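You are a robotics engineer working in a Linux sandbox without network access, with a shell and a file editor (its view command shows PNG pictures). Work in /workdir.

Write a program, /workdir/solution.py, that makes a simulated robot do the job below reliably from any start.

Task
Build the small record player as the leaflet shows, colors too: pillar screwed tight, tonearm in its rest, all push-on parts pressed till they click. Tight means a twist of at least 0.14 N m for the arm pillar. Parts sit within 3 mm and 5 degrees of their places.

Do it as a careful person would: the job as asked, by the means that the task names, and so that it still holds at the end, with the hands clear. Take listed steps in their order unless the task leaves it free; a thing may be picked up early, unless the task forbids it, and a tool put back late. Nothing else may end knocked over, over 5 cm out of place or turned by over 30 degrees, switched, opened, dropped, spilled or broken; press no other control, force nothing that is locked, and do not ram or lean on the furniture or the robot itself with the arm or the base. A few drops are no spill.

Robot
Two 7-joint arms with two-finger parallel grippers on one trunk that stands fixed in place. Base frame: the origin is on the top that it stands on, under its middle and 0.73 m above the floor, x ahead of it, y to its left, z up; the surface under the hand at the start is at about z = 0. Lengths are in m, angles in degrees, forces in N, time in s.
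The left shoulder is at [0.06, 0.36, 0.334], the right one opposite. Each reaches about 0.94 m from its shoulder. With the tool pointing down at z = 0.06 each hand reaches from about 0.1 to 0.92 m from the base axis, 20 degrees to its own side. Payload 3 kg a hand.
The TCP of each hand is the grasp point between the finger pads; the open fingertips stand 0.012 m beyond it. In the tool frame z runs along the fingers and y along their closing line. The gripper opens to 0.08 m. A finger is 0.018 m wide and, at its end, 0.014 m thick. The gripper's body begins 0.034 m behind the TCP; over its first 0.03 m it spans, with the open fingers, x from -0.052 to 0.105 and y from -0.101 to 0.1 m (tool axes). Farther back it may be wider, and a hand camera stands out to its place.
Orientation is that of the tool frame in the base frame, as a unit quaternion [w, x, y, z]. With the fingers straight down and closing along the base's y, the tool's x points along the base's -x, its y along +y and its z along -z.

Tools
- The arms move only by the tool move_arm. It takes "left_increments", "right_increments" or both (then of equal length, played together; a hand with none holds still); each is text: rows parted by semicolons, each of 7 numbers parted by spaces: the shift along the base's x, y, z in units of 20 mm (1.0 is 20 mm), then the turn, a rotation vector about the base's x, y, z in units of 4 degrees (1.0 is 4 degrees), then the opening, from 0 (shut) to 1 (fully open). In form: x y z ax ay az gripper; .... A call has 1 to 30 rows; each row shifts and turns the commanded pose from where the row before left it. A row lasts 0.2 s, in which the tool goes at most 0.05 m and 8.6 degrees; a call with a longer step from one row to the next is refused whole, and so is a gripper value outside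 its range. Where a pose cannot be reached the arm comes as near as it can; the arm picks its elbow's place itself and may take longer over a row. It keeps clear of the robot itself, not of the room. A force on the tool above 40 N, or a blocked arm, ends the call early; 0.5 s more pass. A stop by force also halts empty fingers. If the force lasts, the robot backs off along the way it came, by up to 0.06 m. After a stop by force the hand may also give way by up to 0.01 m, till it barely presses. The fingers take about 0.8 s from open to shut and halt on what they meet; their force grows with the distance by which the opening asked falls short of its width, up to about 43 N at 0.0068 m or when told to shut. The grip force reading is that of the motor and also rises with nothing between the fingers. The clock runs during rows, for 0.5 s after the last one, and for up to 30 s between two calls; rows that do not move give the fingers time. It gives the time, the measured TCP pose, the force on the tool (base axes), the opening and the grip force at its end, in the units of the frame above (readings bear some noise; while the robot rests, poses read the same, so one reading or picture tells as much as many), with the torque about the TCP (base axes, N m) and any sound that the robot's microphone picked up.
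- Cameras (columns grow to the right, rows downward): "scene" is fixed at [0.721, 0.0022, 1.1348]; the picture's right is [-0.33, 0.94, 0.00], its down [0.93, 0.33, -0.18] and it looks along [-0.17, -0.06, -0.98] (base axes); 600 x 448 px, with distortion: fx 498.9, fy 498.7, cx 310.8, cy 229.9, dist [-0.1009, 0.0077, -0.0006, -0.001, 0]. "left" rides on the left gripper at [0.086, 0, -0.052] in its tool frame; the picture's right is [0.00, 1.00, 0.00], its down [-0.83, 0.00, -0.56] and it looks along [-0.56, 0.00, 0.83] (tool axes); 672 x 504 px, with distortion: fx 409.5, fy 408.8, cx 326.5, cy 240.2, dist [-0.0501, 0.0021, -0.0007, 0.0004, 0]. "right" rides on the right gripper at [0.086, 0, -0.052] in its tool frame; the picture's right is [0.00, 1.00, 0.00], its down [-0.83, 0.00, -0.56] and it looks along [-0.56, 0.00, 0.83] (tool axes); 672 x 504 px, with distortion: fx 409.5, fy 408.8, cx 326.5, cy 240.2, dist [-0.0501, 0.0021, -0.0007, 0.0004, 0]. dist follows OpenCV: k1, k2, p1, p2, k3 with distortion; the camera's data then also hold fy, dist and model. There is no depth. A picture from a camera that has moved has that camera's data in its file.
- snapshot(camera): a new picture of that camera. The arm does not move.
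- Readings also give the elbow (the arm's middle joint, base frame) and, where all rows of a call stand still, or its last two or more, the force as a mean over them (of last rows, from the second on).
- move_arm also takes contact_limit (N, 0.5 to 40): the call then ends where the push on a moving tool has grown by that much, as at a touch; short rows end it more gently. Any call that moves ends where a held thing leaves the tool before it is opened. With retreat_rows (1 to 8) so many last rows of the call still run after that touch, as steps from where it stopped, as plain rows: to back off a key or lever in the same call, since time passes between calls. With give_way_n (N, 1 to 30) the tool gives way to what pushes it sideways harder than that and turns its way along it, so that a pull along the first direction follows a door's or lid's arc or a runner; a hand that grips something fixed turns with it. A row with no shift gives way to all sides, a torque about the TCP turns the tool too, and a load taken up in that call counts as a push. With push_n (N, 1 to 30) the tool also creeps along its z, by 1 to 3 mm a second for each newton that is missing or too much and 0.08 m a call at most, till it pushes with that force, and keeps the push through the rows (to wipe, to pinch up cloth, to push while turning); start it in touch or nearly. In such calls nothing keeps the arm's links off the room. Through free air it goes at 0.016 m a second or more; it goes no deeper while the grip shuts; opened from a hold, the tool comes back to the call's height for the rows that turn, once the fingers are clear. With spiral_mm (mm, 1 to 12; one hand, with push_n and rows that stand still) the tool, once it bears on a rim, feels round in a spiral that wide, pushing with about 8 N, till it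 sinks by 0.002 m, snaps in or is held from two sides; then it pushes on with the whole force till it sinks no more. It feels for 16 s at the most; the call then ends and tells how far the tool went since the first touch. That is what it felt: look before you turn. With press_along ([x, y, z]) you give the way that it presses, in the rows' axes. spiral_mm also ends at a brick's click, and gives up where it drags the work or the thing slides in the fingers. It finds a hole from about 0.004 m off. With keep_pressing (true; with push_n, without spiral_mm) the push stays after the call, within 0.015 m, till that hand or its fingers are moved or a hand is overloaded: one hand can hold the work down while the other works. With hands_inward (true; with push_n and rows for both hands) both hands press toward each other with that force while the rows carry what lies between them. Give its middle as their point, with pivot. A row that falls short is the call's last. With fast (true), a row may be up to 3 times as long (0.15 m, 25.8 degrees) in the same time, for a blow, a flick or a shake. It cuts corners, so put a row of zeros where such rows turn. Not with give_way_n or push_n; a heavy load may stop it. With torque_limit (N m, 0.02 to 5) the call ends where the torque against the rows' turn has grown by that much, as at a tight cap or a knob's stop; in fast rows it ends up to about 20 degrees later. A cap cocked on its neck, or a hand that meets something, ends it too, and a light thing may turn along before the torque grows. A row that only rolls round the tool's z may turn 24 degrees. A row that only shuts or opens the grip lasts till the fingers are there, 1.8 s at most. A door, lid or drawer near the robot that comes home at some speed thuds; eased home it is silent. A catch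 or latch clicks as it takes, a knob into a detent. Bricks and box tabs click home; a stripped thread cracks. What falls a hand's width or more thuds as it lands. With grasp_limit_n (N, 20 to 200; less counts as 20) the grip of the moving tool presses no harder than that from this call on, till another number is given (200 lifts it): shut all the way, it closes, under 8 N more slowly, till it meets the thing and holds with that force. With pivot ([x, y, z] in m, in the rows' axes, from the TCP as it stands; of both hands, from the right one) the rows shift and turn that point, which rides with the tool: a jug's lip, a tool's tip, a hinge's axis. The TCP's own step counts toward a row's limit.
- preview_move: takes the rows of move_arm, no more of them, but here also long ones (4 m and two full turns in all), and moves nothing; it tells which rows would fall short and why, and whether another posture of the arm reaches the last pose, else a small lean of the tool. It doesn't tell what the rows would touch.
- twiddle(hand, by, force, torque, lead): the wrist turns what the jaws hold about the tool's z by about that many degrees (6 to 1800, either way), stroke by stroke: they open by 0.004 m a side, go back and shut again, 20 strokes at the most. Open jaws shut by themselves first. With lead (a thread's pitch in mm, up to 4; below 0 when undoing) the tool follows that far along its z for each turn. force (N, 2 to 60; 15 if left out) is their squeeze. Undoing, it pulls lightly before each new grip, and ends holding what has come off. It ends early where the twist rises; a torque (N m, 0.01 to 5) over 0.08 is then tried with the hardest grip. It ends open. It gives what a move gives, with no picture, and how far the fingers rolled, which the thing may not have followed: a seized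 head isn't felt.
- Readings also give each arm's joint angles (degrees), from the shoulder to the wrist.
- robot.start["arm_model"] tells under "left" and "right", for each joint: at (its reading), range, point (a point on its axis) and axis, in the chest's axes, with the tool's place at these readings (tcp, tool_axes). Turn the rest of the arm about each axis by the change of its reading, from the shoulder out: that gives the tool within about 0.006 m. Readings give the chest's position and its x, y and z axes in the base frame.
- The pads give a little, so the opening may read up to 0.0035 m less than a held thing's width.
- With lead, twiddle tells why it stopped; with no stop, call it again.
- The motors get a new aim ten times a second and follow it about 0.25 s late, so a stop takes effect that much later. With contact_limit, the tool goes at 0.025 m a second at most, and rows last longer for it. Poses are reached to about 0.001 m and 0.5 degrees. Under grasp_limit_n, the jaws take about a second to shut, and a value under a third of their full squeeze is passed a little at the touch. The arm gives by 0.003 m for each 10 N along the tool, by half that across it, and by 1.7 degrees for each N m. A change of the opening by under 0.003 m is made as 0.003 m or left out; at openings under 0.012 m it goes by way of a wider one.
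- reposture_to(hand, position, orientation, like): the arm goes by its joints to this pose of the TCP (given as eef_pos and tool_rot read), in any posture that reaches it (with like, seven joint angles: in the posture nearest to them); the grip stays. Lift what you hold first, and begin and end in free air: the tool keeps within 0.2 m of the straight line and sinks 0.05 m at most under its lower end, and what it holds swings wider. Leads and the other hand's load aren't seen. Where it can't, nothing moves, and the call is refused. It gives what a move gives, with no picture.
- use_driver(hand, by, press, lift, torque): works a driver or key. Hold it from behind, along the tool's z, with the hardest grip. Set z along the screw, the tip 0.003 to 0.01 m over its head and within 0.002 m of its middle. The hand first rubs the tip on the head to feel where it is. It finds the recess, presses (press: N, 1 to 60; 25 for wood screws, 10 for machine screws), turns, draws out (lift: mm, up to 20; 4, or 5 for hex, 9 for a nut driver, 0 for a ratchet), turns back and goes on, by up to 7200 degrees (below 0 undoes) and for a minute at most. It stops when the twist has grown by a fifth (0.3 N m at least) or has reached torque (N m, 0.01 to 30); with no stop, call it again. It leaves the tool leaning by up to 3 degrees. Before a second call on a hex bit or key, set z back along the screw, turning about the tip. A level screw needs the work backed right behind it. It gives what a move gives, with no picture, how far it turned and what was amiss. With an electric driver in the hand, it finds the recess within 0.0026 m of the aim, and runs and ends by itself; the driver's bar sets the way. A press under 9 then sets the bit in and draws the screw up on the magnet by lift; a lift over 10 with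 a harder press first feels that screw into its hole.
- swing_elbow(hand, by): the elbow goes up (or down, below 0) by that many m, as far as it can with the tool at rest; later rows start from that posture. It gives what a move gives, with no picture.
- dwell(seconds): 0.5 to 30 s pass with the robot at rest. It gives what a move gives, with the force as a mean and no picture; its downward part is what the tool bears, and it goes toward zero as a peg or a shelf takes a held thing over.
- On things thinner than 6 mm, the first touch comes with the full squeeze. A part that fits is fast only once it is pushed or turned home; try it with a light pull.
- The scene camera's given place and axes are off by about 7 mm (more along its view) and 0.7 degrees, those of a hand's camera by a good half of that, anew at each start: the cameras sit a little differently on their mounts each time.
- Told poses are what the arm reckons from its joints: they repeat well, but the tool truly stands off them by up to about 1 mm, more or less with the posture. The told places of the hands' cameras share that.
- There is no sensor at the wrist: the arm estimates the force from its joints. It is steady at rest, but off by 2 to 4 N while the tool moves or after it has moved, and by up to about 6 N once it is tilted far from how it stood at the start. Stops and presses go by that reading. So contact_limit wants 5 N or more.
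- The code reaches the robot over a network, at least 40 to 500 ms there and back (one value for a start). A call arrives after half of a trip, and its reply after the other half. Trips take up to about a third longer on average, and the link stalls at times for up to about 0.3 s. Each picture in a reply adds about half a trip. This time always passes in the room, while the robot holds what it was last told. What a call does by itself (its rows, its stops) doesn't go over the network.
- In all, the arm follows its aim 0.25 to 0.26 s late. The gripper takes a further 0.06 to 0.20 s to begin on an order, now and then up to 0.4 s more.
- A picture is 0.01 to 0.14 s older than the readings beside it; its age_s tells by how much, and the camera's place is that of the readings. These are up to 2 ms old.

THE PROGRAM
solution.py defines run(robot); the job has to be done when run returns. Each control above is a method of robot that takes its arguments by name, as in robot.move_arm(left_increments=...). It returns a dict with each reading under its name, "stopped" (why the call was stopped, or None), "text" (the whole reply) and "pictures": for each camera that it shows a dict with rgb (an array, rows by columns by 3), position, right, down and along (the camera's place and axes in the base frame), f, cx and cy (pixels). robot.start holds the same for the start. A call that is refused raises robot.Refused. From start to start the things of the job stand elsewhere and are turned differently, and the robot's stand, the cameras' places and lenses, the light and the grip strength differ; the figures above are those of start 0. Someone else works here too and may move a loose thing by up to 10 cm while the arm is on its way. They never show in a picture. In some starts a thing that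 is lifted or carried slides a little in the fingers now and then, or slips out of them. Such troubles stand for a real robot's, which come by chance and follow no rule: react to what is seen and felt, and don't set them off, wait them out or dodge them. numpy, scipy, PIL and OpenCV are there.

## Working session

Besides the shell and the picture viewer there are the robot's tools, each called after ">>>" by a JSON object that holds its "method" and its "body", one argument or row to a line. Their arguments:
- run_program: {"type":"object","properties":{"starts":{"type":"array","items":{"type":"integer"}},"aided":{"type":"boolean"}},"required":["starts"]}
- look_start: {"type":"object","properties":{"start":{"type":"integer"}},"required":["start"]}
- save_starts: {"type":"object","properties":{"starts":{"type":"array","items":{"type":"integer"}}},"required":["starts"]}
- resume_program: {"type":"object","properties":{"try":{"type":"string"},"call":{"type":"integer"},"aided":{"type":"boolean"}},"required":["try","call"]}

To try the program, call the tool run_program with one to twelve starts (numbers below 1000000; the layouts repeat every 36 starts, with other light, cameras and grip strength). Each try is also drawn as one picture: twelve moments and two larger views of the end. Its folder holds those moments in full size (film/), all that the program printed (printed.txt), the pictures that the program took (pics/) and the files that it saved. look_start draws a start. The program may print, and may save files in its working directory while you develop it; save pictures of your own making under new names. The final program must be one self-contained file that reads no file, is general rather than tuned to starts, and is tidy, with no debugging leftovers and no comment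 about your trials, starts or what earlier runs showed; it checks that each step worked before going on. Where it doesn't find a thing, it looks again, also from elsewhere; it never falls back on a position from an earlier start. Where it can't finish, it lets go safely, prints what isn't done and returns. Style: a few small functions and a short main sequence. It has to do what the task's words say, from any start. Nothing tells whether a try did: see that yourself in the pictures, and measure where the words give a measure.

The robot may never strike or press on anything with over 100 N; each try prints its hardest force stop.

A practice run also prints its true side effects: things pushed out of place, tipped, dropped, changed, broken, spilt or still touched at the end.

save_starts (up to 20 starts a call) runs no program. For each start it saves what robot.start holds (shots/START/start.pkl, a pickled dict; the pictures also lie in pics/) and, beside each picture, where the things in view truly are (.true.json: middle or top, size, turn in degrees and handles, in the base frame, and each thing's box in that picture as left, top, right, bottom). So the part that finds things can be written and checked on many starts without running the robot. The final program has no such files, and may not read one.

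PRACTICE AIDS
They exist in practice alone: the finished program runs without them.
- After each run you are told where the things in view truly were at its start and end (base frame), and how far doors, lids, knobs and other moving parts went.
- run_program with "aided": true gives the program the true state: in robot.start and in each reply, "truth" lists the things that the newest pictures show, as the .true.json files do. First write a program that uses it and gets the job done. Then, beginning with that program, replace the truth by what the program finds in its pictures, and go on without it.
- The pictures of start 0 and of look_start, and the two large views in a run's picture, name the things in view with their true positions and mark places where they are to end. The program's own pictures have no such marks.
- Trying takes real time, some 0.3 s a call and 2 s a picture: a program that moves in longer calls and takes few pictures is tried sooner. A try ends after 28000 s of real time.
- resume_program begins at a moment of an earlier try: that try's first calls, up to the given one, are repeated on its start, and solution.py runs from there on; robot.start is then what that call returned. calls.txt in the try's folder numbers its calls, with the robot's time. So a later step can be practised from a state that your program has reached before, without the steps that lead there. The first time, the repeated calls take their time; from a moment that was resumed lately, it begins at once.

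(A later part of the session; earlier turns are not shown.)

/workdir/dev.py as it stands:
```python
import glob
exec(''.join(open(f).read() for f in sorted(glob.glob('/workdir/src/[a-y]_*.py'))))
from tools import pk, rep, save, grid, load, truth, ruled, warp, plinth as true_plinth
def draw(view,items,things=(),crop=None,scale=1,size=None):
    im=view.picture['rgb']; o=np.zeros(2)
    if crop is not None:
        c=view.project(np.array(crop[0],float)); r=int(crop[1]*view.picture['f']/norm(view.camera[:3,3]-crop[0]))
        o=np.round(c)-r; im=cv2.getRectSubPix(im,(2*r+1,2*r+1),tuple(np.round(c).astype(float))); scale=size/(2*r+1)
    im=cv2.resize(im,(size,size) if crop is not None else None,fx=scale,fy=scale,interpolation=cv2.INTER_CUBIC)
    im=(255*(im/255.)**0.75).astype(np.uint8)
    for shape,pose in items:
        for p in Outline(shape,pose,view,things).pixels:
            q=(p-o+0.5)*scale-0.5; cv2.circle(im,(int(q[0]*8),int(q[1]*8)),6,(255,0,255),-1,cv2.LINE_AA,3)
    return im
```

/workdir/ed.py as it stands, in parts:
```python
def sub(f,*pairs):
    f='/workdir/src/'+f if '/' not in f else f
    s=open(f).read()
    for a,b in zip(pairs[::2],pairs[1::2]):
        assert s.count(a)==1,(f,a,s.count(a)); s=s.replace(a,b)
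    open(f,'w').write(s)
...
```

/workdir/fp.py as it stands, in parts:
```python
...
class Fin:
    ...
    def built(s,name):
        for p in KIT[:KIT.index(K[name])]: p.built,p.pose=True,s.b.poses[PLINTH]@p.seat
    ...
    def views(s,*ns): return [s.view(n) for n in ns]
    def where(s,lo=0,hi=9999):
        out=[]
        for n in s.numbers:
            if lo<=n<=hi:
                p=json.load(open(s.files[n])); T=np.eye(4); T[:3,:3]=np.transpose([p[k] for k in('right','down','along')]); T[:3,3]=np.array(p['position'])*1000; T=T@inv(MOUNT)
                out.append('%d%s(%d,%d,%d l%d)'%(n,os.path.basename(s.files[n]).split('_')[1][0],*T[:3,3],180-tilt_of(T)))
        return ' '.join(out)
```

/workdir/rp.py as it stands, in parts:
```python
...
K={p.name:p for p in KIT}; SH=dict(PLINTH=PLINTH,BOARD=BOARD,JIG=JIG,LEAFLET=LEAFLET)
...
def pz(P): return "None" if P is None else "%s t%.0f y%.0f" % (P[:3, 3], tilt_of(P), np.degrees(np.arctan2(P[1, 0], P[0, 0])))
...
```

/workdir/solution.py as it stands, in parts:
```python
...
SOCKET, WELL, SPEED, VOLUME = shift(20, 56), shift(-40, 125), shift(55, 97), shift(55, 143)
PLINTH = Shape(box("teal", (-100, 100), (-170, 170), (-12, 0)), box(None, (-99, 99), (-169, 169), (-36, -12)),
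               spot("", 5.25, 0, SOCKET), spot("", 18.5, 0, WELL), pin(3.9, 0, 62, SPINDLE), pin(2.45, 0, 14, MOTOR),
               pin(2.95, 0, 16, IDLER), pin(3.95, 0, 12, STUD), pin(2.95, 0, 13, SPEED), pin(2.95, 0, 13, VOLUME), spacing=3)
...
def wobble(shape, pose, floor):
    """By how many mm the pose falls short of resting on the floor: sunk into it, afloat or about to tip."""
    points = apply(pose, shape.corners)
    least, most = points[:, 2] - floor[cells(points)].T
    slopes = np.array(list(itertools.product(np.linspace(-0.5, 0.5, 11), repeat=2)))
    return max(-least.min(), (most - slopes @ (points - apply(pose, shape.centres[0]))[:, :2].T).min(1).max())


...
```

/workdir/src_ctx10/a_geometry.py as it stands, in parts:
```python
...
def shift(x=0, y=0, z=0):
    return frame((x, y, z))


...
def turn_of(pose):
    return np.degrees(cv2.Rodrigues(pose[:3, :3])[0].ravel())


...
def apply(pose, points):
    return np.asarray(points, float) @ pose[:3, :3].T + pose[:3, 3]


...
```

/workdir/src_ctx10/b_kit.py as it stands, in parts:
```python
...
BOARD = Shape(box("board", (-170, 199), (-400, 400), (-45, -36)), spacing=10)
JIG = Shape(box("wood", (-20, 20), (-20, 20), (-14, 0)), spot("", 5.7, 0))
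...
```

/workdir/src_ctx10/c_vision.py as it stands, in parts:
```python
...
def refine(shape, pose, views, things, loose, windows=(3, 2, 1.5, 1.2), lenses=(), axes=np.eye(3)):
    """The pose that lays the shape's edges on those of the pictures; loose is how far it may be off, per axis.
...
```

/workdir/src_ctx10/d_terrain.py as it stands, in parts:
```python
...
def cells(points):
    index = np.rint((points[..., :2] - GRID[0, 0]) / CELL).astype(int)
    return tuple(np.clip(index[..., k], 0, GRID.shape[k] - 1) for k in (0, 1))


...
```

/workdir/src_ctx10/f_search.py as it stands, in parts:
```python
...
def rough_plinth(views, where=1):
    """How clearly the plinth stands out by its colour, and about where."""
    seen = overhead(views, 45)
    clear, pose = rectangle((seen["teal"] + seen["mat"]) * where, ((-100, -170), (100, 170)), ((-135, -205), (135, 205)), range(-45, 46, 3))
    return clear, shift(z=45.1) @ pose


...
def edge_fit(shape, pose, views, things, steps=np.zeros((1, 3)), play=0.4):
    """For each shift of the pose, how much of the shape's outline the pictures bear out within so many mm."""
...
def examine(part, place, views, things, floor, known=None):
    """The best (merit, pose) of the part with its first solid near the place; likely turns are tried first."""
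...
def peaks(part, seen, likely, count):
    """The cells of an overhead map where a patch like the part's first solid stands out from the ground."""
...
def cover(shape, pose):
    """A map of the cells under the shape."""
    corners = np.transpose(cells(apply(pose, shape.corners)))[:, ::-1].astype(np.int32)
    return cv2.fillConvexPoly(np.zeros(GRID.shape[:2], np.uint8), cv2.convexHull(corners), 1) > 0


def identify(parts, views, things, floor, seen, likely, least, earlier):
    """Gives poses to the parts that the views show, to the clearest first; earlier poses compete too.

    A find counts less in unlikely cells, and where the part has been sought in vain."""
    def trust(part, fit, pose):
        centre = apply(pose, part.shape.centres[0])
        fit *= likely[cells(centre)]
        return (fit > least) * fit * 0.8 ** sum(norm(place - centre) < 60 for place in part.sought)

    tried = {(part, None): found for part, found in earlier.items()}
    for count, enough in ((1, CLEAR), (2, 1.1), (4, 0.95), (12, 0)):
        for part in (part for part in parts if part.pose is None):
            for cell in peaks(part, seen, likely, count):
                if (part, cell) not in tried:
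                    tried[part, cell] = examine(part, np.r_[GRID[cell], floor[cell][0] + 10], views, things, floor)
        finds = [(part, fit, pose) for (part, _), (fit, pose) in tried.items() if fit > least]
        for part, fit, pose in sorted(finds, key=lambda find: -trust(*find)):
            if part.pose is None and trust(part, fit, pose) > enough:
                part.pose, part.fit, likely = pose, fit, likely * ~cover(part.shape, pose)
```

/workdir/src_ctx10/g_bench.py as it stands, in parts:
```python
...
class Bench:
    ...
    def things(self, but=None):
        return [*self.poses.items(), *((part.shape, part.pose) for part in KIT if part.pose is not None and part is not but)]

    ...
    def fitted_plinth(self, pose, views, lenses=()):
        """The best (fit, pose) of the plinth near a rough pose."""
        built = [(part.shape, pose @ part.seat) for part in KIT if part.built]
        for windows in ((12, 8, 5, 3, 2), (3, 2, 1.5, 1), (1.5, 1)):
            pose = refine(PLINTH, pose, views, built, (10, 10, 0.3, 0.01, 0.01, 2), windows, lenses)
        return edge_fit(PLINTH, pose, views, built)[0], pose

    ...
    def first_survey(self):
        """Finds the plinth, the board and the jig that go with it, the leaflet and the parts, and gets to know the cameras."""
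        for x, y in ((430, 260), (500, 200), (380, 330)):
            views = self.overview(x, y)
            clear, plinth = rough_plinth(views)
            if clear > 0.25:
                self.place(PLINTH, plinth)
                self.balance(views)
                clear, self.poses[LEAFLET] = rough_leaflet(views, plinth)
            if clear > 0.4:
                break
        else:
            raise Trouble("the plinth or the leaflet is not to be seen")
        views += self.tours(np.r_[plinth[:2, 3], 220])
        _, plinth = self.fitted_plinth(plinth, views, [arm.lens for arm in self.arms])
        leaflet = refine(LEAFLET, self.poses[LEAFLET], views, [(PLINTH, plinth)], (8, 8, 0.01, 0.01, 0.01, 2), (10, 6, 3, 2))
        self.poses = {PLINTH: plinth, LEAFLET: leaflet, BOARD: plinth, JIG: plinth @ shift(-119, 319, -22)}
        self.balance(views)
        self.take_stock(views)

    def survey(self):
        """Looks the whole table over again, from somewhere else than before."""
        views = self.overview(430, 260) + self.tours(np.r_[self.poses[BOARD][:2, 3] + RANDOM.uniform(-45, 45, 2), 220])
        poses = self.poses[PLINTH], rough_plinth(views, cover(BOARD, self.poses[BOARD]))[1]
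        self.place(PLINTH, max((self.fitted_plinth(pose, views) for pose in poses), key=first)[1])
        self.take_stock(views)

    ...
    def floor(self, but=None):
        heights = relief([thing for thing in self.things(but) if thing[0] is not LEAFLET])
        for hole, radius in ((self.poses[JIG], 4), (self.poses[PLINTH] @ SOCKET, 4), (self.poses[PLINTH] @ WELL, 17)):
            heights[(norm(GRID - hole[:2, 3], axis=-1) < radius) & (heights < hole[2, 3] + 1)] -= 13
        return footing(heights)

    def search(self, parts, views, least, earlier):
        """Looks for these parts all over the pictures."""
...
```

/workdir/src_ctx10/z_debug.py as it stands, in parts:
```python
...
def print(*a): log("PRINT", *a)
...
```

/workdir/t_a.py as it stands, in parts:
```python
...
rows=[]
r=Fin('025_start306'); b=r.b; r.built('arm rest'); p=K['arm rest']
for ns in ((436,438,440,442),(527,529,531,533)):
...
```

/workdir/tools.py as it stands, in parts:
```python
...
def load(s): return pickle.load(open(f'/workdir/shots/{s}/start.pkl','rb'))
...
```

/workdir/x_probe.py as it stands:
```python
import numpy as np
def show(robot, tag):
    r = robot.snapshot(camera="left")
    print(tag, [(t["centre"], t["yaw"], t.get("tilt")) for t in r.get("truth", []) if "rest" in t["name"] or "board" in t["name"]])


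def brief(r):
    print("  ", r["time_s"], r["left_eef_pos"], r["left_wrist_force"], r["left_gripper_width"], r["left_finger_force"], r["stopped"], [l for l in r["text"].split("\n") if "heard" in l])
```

View /workdir/tmp/a.png

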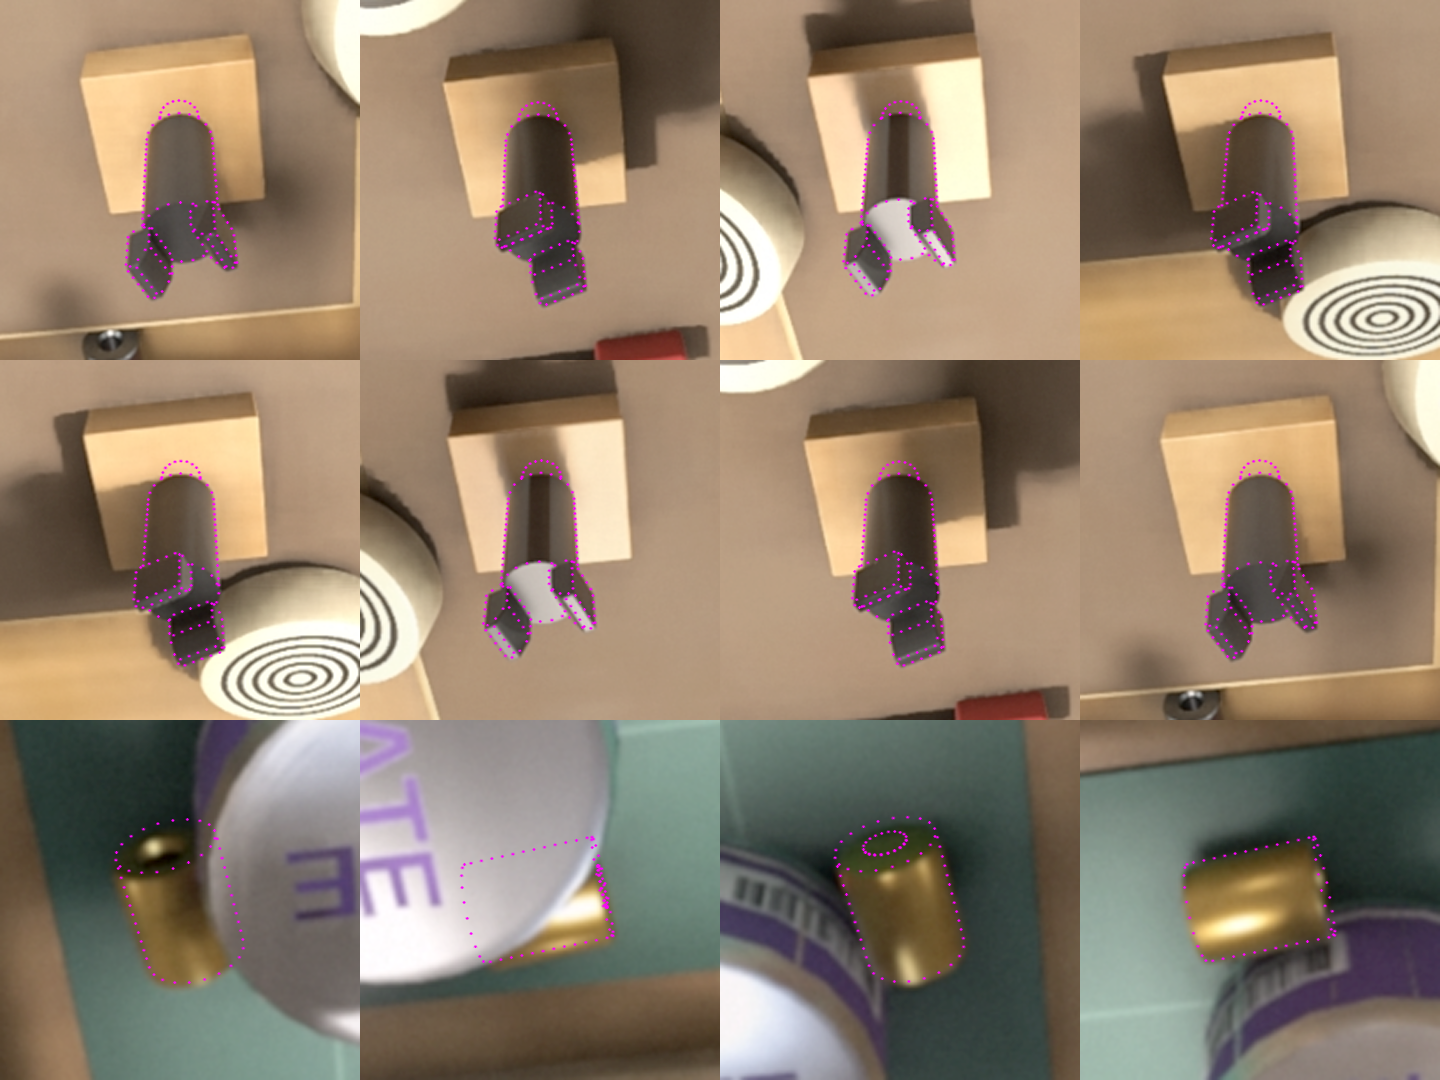

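```bash
cd /workdir && export OMP_NUM_THREADS=1 OPENBLAS_NUM_THREADS=1; cat > t_jig.py <<'E'
from fp import *
for name in ['025_start%d'%s for s in (304,306,312,314)]+['023_start%d'%s for s in (303,305,307,309)]:
    r=Fin(name); b=r.b; J=b.poses[JIG]; r.built('arm rest')
    ns=[]
    for n in r.numbers:
        p=json.load(open(r.files[n])); c=np.array(p['position'])*1000
        if norm(c-J[:3,3])<190 and abs(p['along'][2]+0.83)<0.03 and norm(c[:2]-J[:2,3])>75 and norm(c[:2]-J[:2,3])<98: ns.append(n)
    ns=ns[:4]
    if len(ns)<3 or '304' in name: print(name,'-'); continue
    V=r.views(*ns); p=K['arm rest']; p.pose=J@shift(z=-12)
    fit,pose=examine(p,p.centre,V,b.things(p),b.floor(p),p.pose)
    th=[(p.shape,pose)]
    J2=refine(JIG,J,V,th,(2,2,1,0.01,0.01,1),(10,6,3,2,1.5,1.2))
    print(name,ns,'jig',(inv(b.poses[BOARD])@J2)[:3,3],turn_of(J2)[2].round(1),edge_fit(JIG,J2,V,th),'rest',(inv(b.poses[BOARD])@pose)[:3,3],'%.2f'%fit)
E
python t_jig.py; grep -h -A1 "refit" runs/01[689]_start*/log.txt | grep -B1 -E "move .'cl" | grep refit | head -30
```

```text
025_start304 -
025_start306 [436, 438, 440, 442] jig [-119.96  320.15  -22.44] 0.1 [0.9] rest [-120.57  320.05  -34.28] 0.69
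025_start312 [378, 381, 383, 385] jig [-119.93  319.58  -22.4 ] 0.0 [0.91] rest [-120.72  319.1   -33.88] 0.95
025_start314 [730, 732, 734, 736] jig [-119.94  319.65  -22.45] -0.1 [0.91] rest [-120.15  318.87  -33.96] 0.99
023_start303 [388, 390, 393, 395] jig [-119.93  319.89  -22.5 ] -0.1 [0.89] rest [-119.34  320.28  -34.01] 0.96
023_start305 [394, 397, 399, 401] jig [-120.3   319.61  -22.1 ] -0.2 [0.87] rest [-119.46  320.6   -34.62] 0.90
023_start307 [381, 383, 385, 387] jig [-120.03  320.38  -22.08] 0.0 [0.92] rest [-120.72  319.86  -34.35] 0.98
023_start309 [361, 386, 388, 390] jig [-119.32  319.18  -22.53] 0.0 [0.89] rest [-120.1   319.25  -34.62] 0.68
```

```bash
cd /workdir && cat x_probe.py > solution.py; cat >> solution.py <<'E'
def run(robot):
    rng = np.random.default_rng(1)
    p0 = np.array(robot.start["left_eef_pos"])
    robot.dwell(seconds=0.73)
    robot.move_arm(left_increments="0 0 0 0 0 0 0.5875")
    for k in range(250):
        a = rng.uniform(0, 2 * np.pi)
        d = np.r_[np.array([np.cos(a), np.sin(a)]) * rng.uniform(0, 2.2), -rng.uniform(0, 1.5)] / 20
        t = rng.normal(0, 1.0, 3) / 4
        row = lambda s, g: " ".join("%.4f" % v for v in (*(d * s), *(t * s), g))
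        r = robot.move_arm(left_increments=";".join([row(0, 0), row(1, 0), row(0, 0), row(0, 0), row(0, 0.5875)] + [row(0, 0.5875)] * 6 + [row(-1, 0.5875)]))
        if np.linalg.norm(r["left_eef_pos"] - p0) > 0.004 or r["stopped"] or "heard" in r["text"]:
            print(k, d * 20, t * 4); brief(r); show(robot, "blown"); return
        if k % 50 == 49:
            brief(r); show(robot, k)
E
```

```text
(no output)
```

>>> {"method": "resume_program", "body": {
  "try": "025_start304",
  "call": 327,
  "aided": true
}}

```text
start 304: the program ran to its end; ended at 1599 s after 257 calls; force stops 0; side effects: none; picture: runs/032_start304/film.png
truly, at the start (base frame, m): idler wheel middle [0.693, -0.275, 0.014], turned 179.0 degrees; bearing bush middle [0.663, -0.442, 0.02], turned -98.0 degrees; player platter middle [0.436, -0.437, 0.031], turned -92.0 degrees; record weight middle [0.568, -0.377, 0.018], turned -5.0 degrees; kit tonearm middle [0.459, 0.173, 0.02], turned 82.0 degrees; counterweight middle [0.673, 0.199, 0.016], turned -51.0 degrees; speaker unit middle [0.506, 0.309, 0.019], turned 164.0 degrees; idler cap middle [0.663, -0.496, 0.014], turned 132.0 degrees; arm pillar middle [0.698, 0.114, 0.023], turned 116.0 degrees; arm rest middle [0.562, 0.292, 0.017], turned 118.0 degrees; pivot cap middle [0.709, 0.268, 0.016], turned -149.0 degrees; speaker grille middle [0.543, 0.386, 0.009], turned -6.0 degrees; ribbed knob middle [0.572, 0.117, 0.019], turned -109.0 degrees; ribbed knob middle [0.706, -0.082, 0.019], turned 132.0 degrees; player plinth middle [0.516, -0.1, 0.058], turned 90.0 degrees; brown project board middle [0.531, -0.1, 0.012], turned 90.0 degrees
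truly, at the end (base frame, m): player platter middle [0.516, -0.171, 0.07], turned -91.0 degrees; record weight middle [0.516, -0.172, 0.101], turned -2.0 degrees; kit tonearm middle [0.459, 0.173, 0.02], turned 82.0 degrees; counterweight middle [0.673, 0.199, 0.016], turned -51.0 degrees; speaker unit middle [0.506, 0.31, 0.019], turned 165.0 degrees; arm pillar middle [0.699, 0.114, 0.023], turned 116.0 degrees; arm rest middle [0.395, 0.219, 0.039], turned 177.0 degrees; pivot cap middle [0.709, 0.268, 0.016], turned -149.0 degrees; speaker grille middle [0.543, 0.386, 0.009], turned -6.0 degrees; ribbed knob middle [0.572, 0.117, 0.019], turned -109.0 degrees; ribbed knob middle [0.706, -0.082, 0.019], turned 132.0 degrees; red shorts middle [0.346, 0.479, 0.034], its own corners (two of the hem, then the upper outer ends) [[0.392, 0.469, 0.001], [0.383, 0.598, 0.001], [0.279, 0.597, 0.005], [0.253, 0.449, 0.002]], the middle of its top edge [0.326, 0.555, 0.001], 18% lying open; address label middle [0.41, -0.61, 0.077], turned 90.0 degrees; label feeder middle [0.384, -0.61, 0.04], turned 90.0 degrees; player plinth middle [0.516, -0.1, 0.058], turned 90.0 degrees; brown project board middle [0.531, -0.1, 0.012], turned 90.0 degrees
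   818.3 [0.3915, 0.2126, 0.049] [0.8, -1.9, 2.0] 0.0469 0.1 None []
49 [([0.396, 0.221, 0.039], 144.0, 0), ([0.531, -0.1, 0.012], 90.0, 0)]
   1014.4 [0.3921, 0.2112, 0.0488] [-0.4, -2.2, 0.1] 0.0465 0.1 None []
99 [([0.396, 0.22, 0.039], 147.0, 0), ([0.531, -0.1, 0.012], 90.0, 0)]
   1209.2 [0.3916, 0.2124, 0.0492] [0.8, -2.6, 1.1] 0.0465 0.1 None []
149 [([0.396, 0.22, 0.039], 169.0, 0), ([0.531, -0.1, 0.012], 90.0, 0)]
   1404.2 [0.3919, 0.2121, 0.0487] [0.6, -2.2, 1.7] 0.0465 0.0 None []
199 [([0.396, 0.22, 0.039], 172.0, 0), ([0.531, -0.1, 0.012], 90.0, 0)]
   1598.4 [0.3916, 0.2118, 0.0487] [1.0, -2.0, 2.3] 0.0469 0.1 None []
249 [([0.395, 0.219, 0.039], 177.0, 0), ([0.531, -0.1, 0.012], 90.0, 0)]
```

```bash
cd /workdir && python - <<'E'
from ed import *
sub('g_bench.py','shift(-119, 319, -22)','shift(-120, 320, -22.2)','((self.poses[JIG], 4), (self.poses[PLINTH] @ SOCKET, 4),','((self.poses[JIG], 6), (self.poses[PLINTH] @ SOCKET, 6),')
E
export OMP_NUM_THREADS=1 OPENBLAS_NUM_THREADS=1; rm tmp/fin_025_start306.pkl tmp/fin_023_start309.pkl; cat > t_a.py <<'E'
from fp import *
for name,ns in (('025_start306',(436,438,440,442)),('023_start309',(386,388,390))):
    r=Fin(name); b=r.b; r.built('arm rest'); p=K['arm rest']
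    V=r.views(*ns); p.pose=b.poses[JIG]@shift(z=-12)
    fit,pose=examine(p,p.centre,V,b.things(p),b.floor(p),p.pose); print(fit,pz(pose),wobble(p.shape,pose,b.floor(p)))
    p.pose=None; b.search([p],V,0.6,{}); print(p.fit,pz(p.pose))
E
python t_a.py; ./mk final; cp solution.py final_v5.py
```

```text
0.9682544792443154 [395.26 319.82  10.33] t0 y-69 -0.6829628412116833
1.0555794788572443 None
0.8517219526673234 [445.23 369.33  10.16] t0 y50 -0.42881877764588516
0.7457471516622929 None
1396 solution.py
```

```bash
cd /workdir && export OMP_NUM_THREADS=1 OPENBLAS_NUM_THREADS=1; cat > t_a.py <<'E'
from fp import *
import rp,dev
def ex(part,place,*a):
    f=ex0(part,place,*a); print('  examine',part.name,place,'%.2f'%f[0],pz(f[1])); return f
ex0=dev.examine; dev.examine=ex
r=Fin('025_start306'); b=r.b; r.built('arm rest'); p=K['arm rest']
for ns in ((436,438,440,442),[n for n in r.numbers if 446<=n<=483],[n for n in r.numbers if 487<=n<=524]):
    V=r.views(*ns); print(ns[0])
    p.pose=None; b.search([p],V,0.6,{}); print(p.fit,pz(p.pose))
E
python t_a.py
```

```text
436
  examine arm rest [398.   340.    18.84] 0.30 [396.75 331.    22.02] t2 y-82
  examine arm rest [374.   166.    18.77] 0.42 [372.55 166.96  21.98] t19 y58
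  examine arm rest [362.   322.    18.82] 0.00 None
  examine arm rest [430.   318.    18.85] 0.00 None
  examine arm rest [428. 398.  10.] 0.09 [391.99 406.17   9.29] t74 y9
  examine arm rest [620.   354.    18.96] 0.29 [597.45 340.12  41.64] t90 y11
  examine arm rest [286. 122.  10.] 0.18 [256.23 145.74   8.2 ] t90 y82
  examine arm rest [384.   290.    18.82] 0.00 None
  examine arm rest [208. 166.  10.] 0.62 [205.72 176.51   0.26] t0 y144
1.0555794788572443 None
446
  examine arm rest [570.   -86.    81.29] 0.69 [591.39 -56.91  79.32] t90 y-34
  examine arm rest [494.   -24.    81.27] 0.71 [461.68 -34.42  79.97] t91 y134
  examine arm rest [ 472.   -102.     81.23] 0.66 [450.32 -90.36  78.82] t89 y-96
  examine arm rest [548.   -44.    81.29] 0.74 [555.02 -86.29  81.81] t94 y-102
  examine arm rest [640.  350.   43.9] 0.59 [631.47 354.93  33.05] t2 y-175
  examine arm rest [376.   140.    18.76] 0.53 [381.55 138.28   9.57] t3 y114
  examine arm rest [ 636. -446.   10.] 0.44 [ 660.67 -428.81    8.12] t90 y34
  examine arm rest [504.   188.    18.84] 0.39 [505.62 166.34  32.33] t104 y-124
1.0555794788572443 None
487
  examine arm rest [498.   -22.    81.27] 0.69 [470.91 -49.51  79.75] t88 y131
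  examine arm rest [570.   -84.    81.29] 0.62 [585.01 -56.57  80.38] t93 y77
  examine arm rest [ 472.   -102.     81.23] 0.62 [ 498.77 -136.31   81.28] t91 y-130
  examine arm rest [548.   -48.    81.29] 0.67 [537.18 -22.47  78.78] t91 y100
  examine arm rest [644.  348.   43.9] 0.48 [633.62 353.87  34.09] t2 y173
  examine arm rest [504.   -90.    81.25] 0.63 [485.14 -71.45  79.42] t90 y180
  examine arm rest [376.   140.    18.76] 0.47 [383.87 142.09   9.37] t1 y68
  examine arm rest [504.   188.    18.84] 0.42 [495.41 233.21  28.1 ] t91 y9
1.0555794788572443 None
```

```bash
cd /workdir && export OMP_NUM_THREADS=1 OPENBLAS_NUM_THREADS=1; python - <<'E'
from ed import *
sub('f_search.py','for cell in peaks(part, seen, likely, count):','for cell in peaks(part, seen, likely, count) + [cells(place) for place in part.sought]:',
'to the clearest first; earlier poses compete too.','to the clearest first; earlier poses and places compete too.')
E
cat > t_a.py <<'E'
from fp import *
r=Fin('025_start306'); b=r.b; r.built('arm rest'); p=K['arm rest']
for ns in ([n for n in r.numbers if 446<=n<=483],[n for n in r.numbers if 487<=n<=524]):
    V=r.views(*ns); p.sought=[apply(b.poses[JIG],(0,0,17))]
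    p.pose=None; b.search([p],V,0.6,{}); print(p.fit,pz(p.pose))
r=Fin('025_start304'); b=r.b; r.built('arm rest'); p=K['arm rest']
V=r.views(*[n for n in r.numbers if n>=385][:18]); p.sought=[apply(b.poses[JIG],(0,0,17))]; p.pose=None
b.overview=lambda *a:V[:2]; b.tours=lambda c:V[2:]; b.survey(); print(p.fit,pz(p.pose),pz(b.poses[PLINTH]))
V=r.views(375,377,379,382)
print(examine(p,p.centre if p.pose is not None else p.sought[0],V,b.things(p),b.floor(p),p.pose))
E
python t_a.py
```

```text
0.8737236704007232 [394.78 320.44  10.11] t1 y111
0.8804253658469751 [395.75 319.51  10.52] t1 y111
0.6523559067183722 [386.66 240.87  10.89] t8 y-133 [516.71 -93.91  44.79] t0 y-1
(np.float64(0.2832626111511578), array([[ -0.52,   0.85,   0.  , 388.7 ],
       [ -0.85,  -0.52,  -0.01, 240.17],
       [ -0.01,  -0.01,   1.  ,  10.41],
       [  0.  ,   0.  ,   0.  ,   1.  ]]))
```

```bash
cd /workdir && export OMP_NUM_THREADS=1 OPENBLAS_NUM_THREADS=1; cat > t_a.py <<'E'
from fp import *
r=Fin('025_start304'); b=r.b; r.built('arm rest'); p=K['arm rest']; P0=b.poses[PLINTH].copy()
ns=[n for n in r.numbers if n>=385]
for V in (r.views(*ns[:18]), r.views(*ns[-18:])):
    for pose in (P0, rough_plinth(V, cover(BOARD,b.poses[BOARD]))[1]):
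        f,P=b.fitted_plinth(pose,V); f2,P2=b.fitted_plinth(P,V); print(pz(pose),'->','%.2f'%f,pz(P),'%.2f'%f2,pz(P2))
E
python t_a.py
```

```text
[ 515.88 -100.04   44.83] t0 y-0 -> 0.90 [516.71 -93.91  44.8 ] t0 y-1 0.90 [516.71 -93.9   44.79] t0 y-1
[516.  -94.   45.1] t0 y0 -> 0.90 [516.71 -93.91  44.79] t0 y-1 0.90 [516.7  -93.9   44.79] t0 y-1
[ 515.88 -100.04   44.83] t0 y-0 -> 0.91 [516.73 -89.63  44.78] t0 y-1 0.92 [516.73 -89.61  44.78] t0 y-1
[516.  -88.   45.1] t0 y-3 -> 0.91 [516.73 -89.61  44.78] t0 y-1 0.92 [516.73 -89.61  44.78] t0 y-1
```

```bash
cd /workdir && ./mk final; cp solution.py final_v5.py; awk 'length>150' solution.py | wc -l
```

```text
1396 solution.py
0
```

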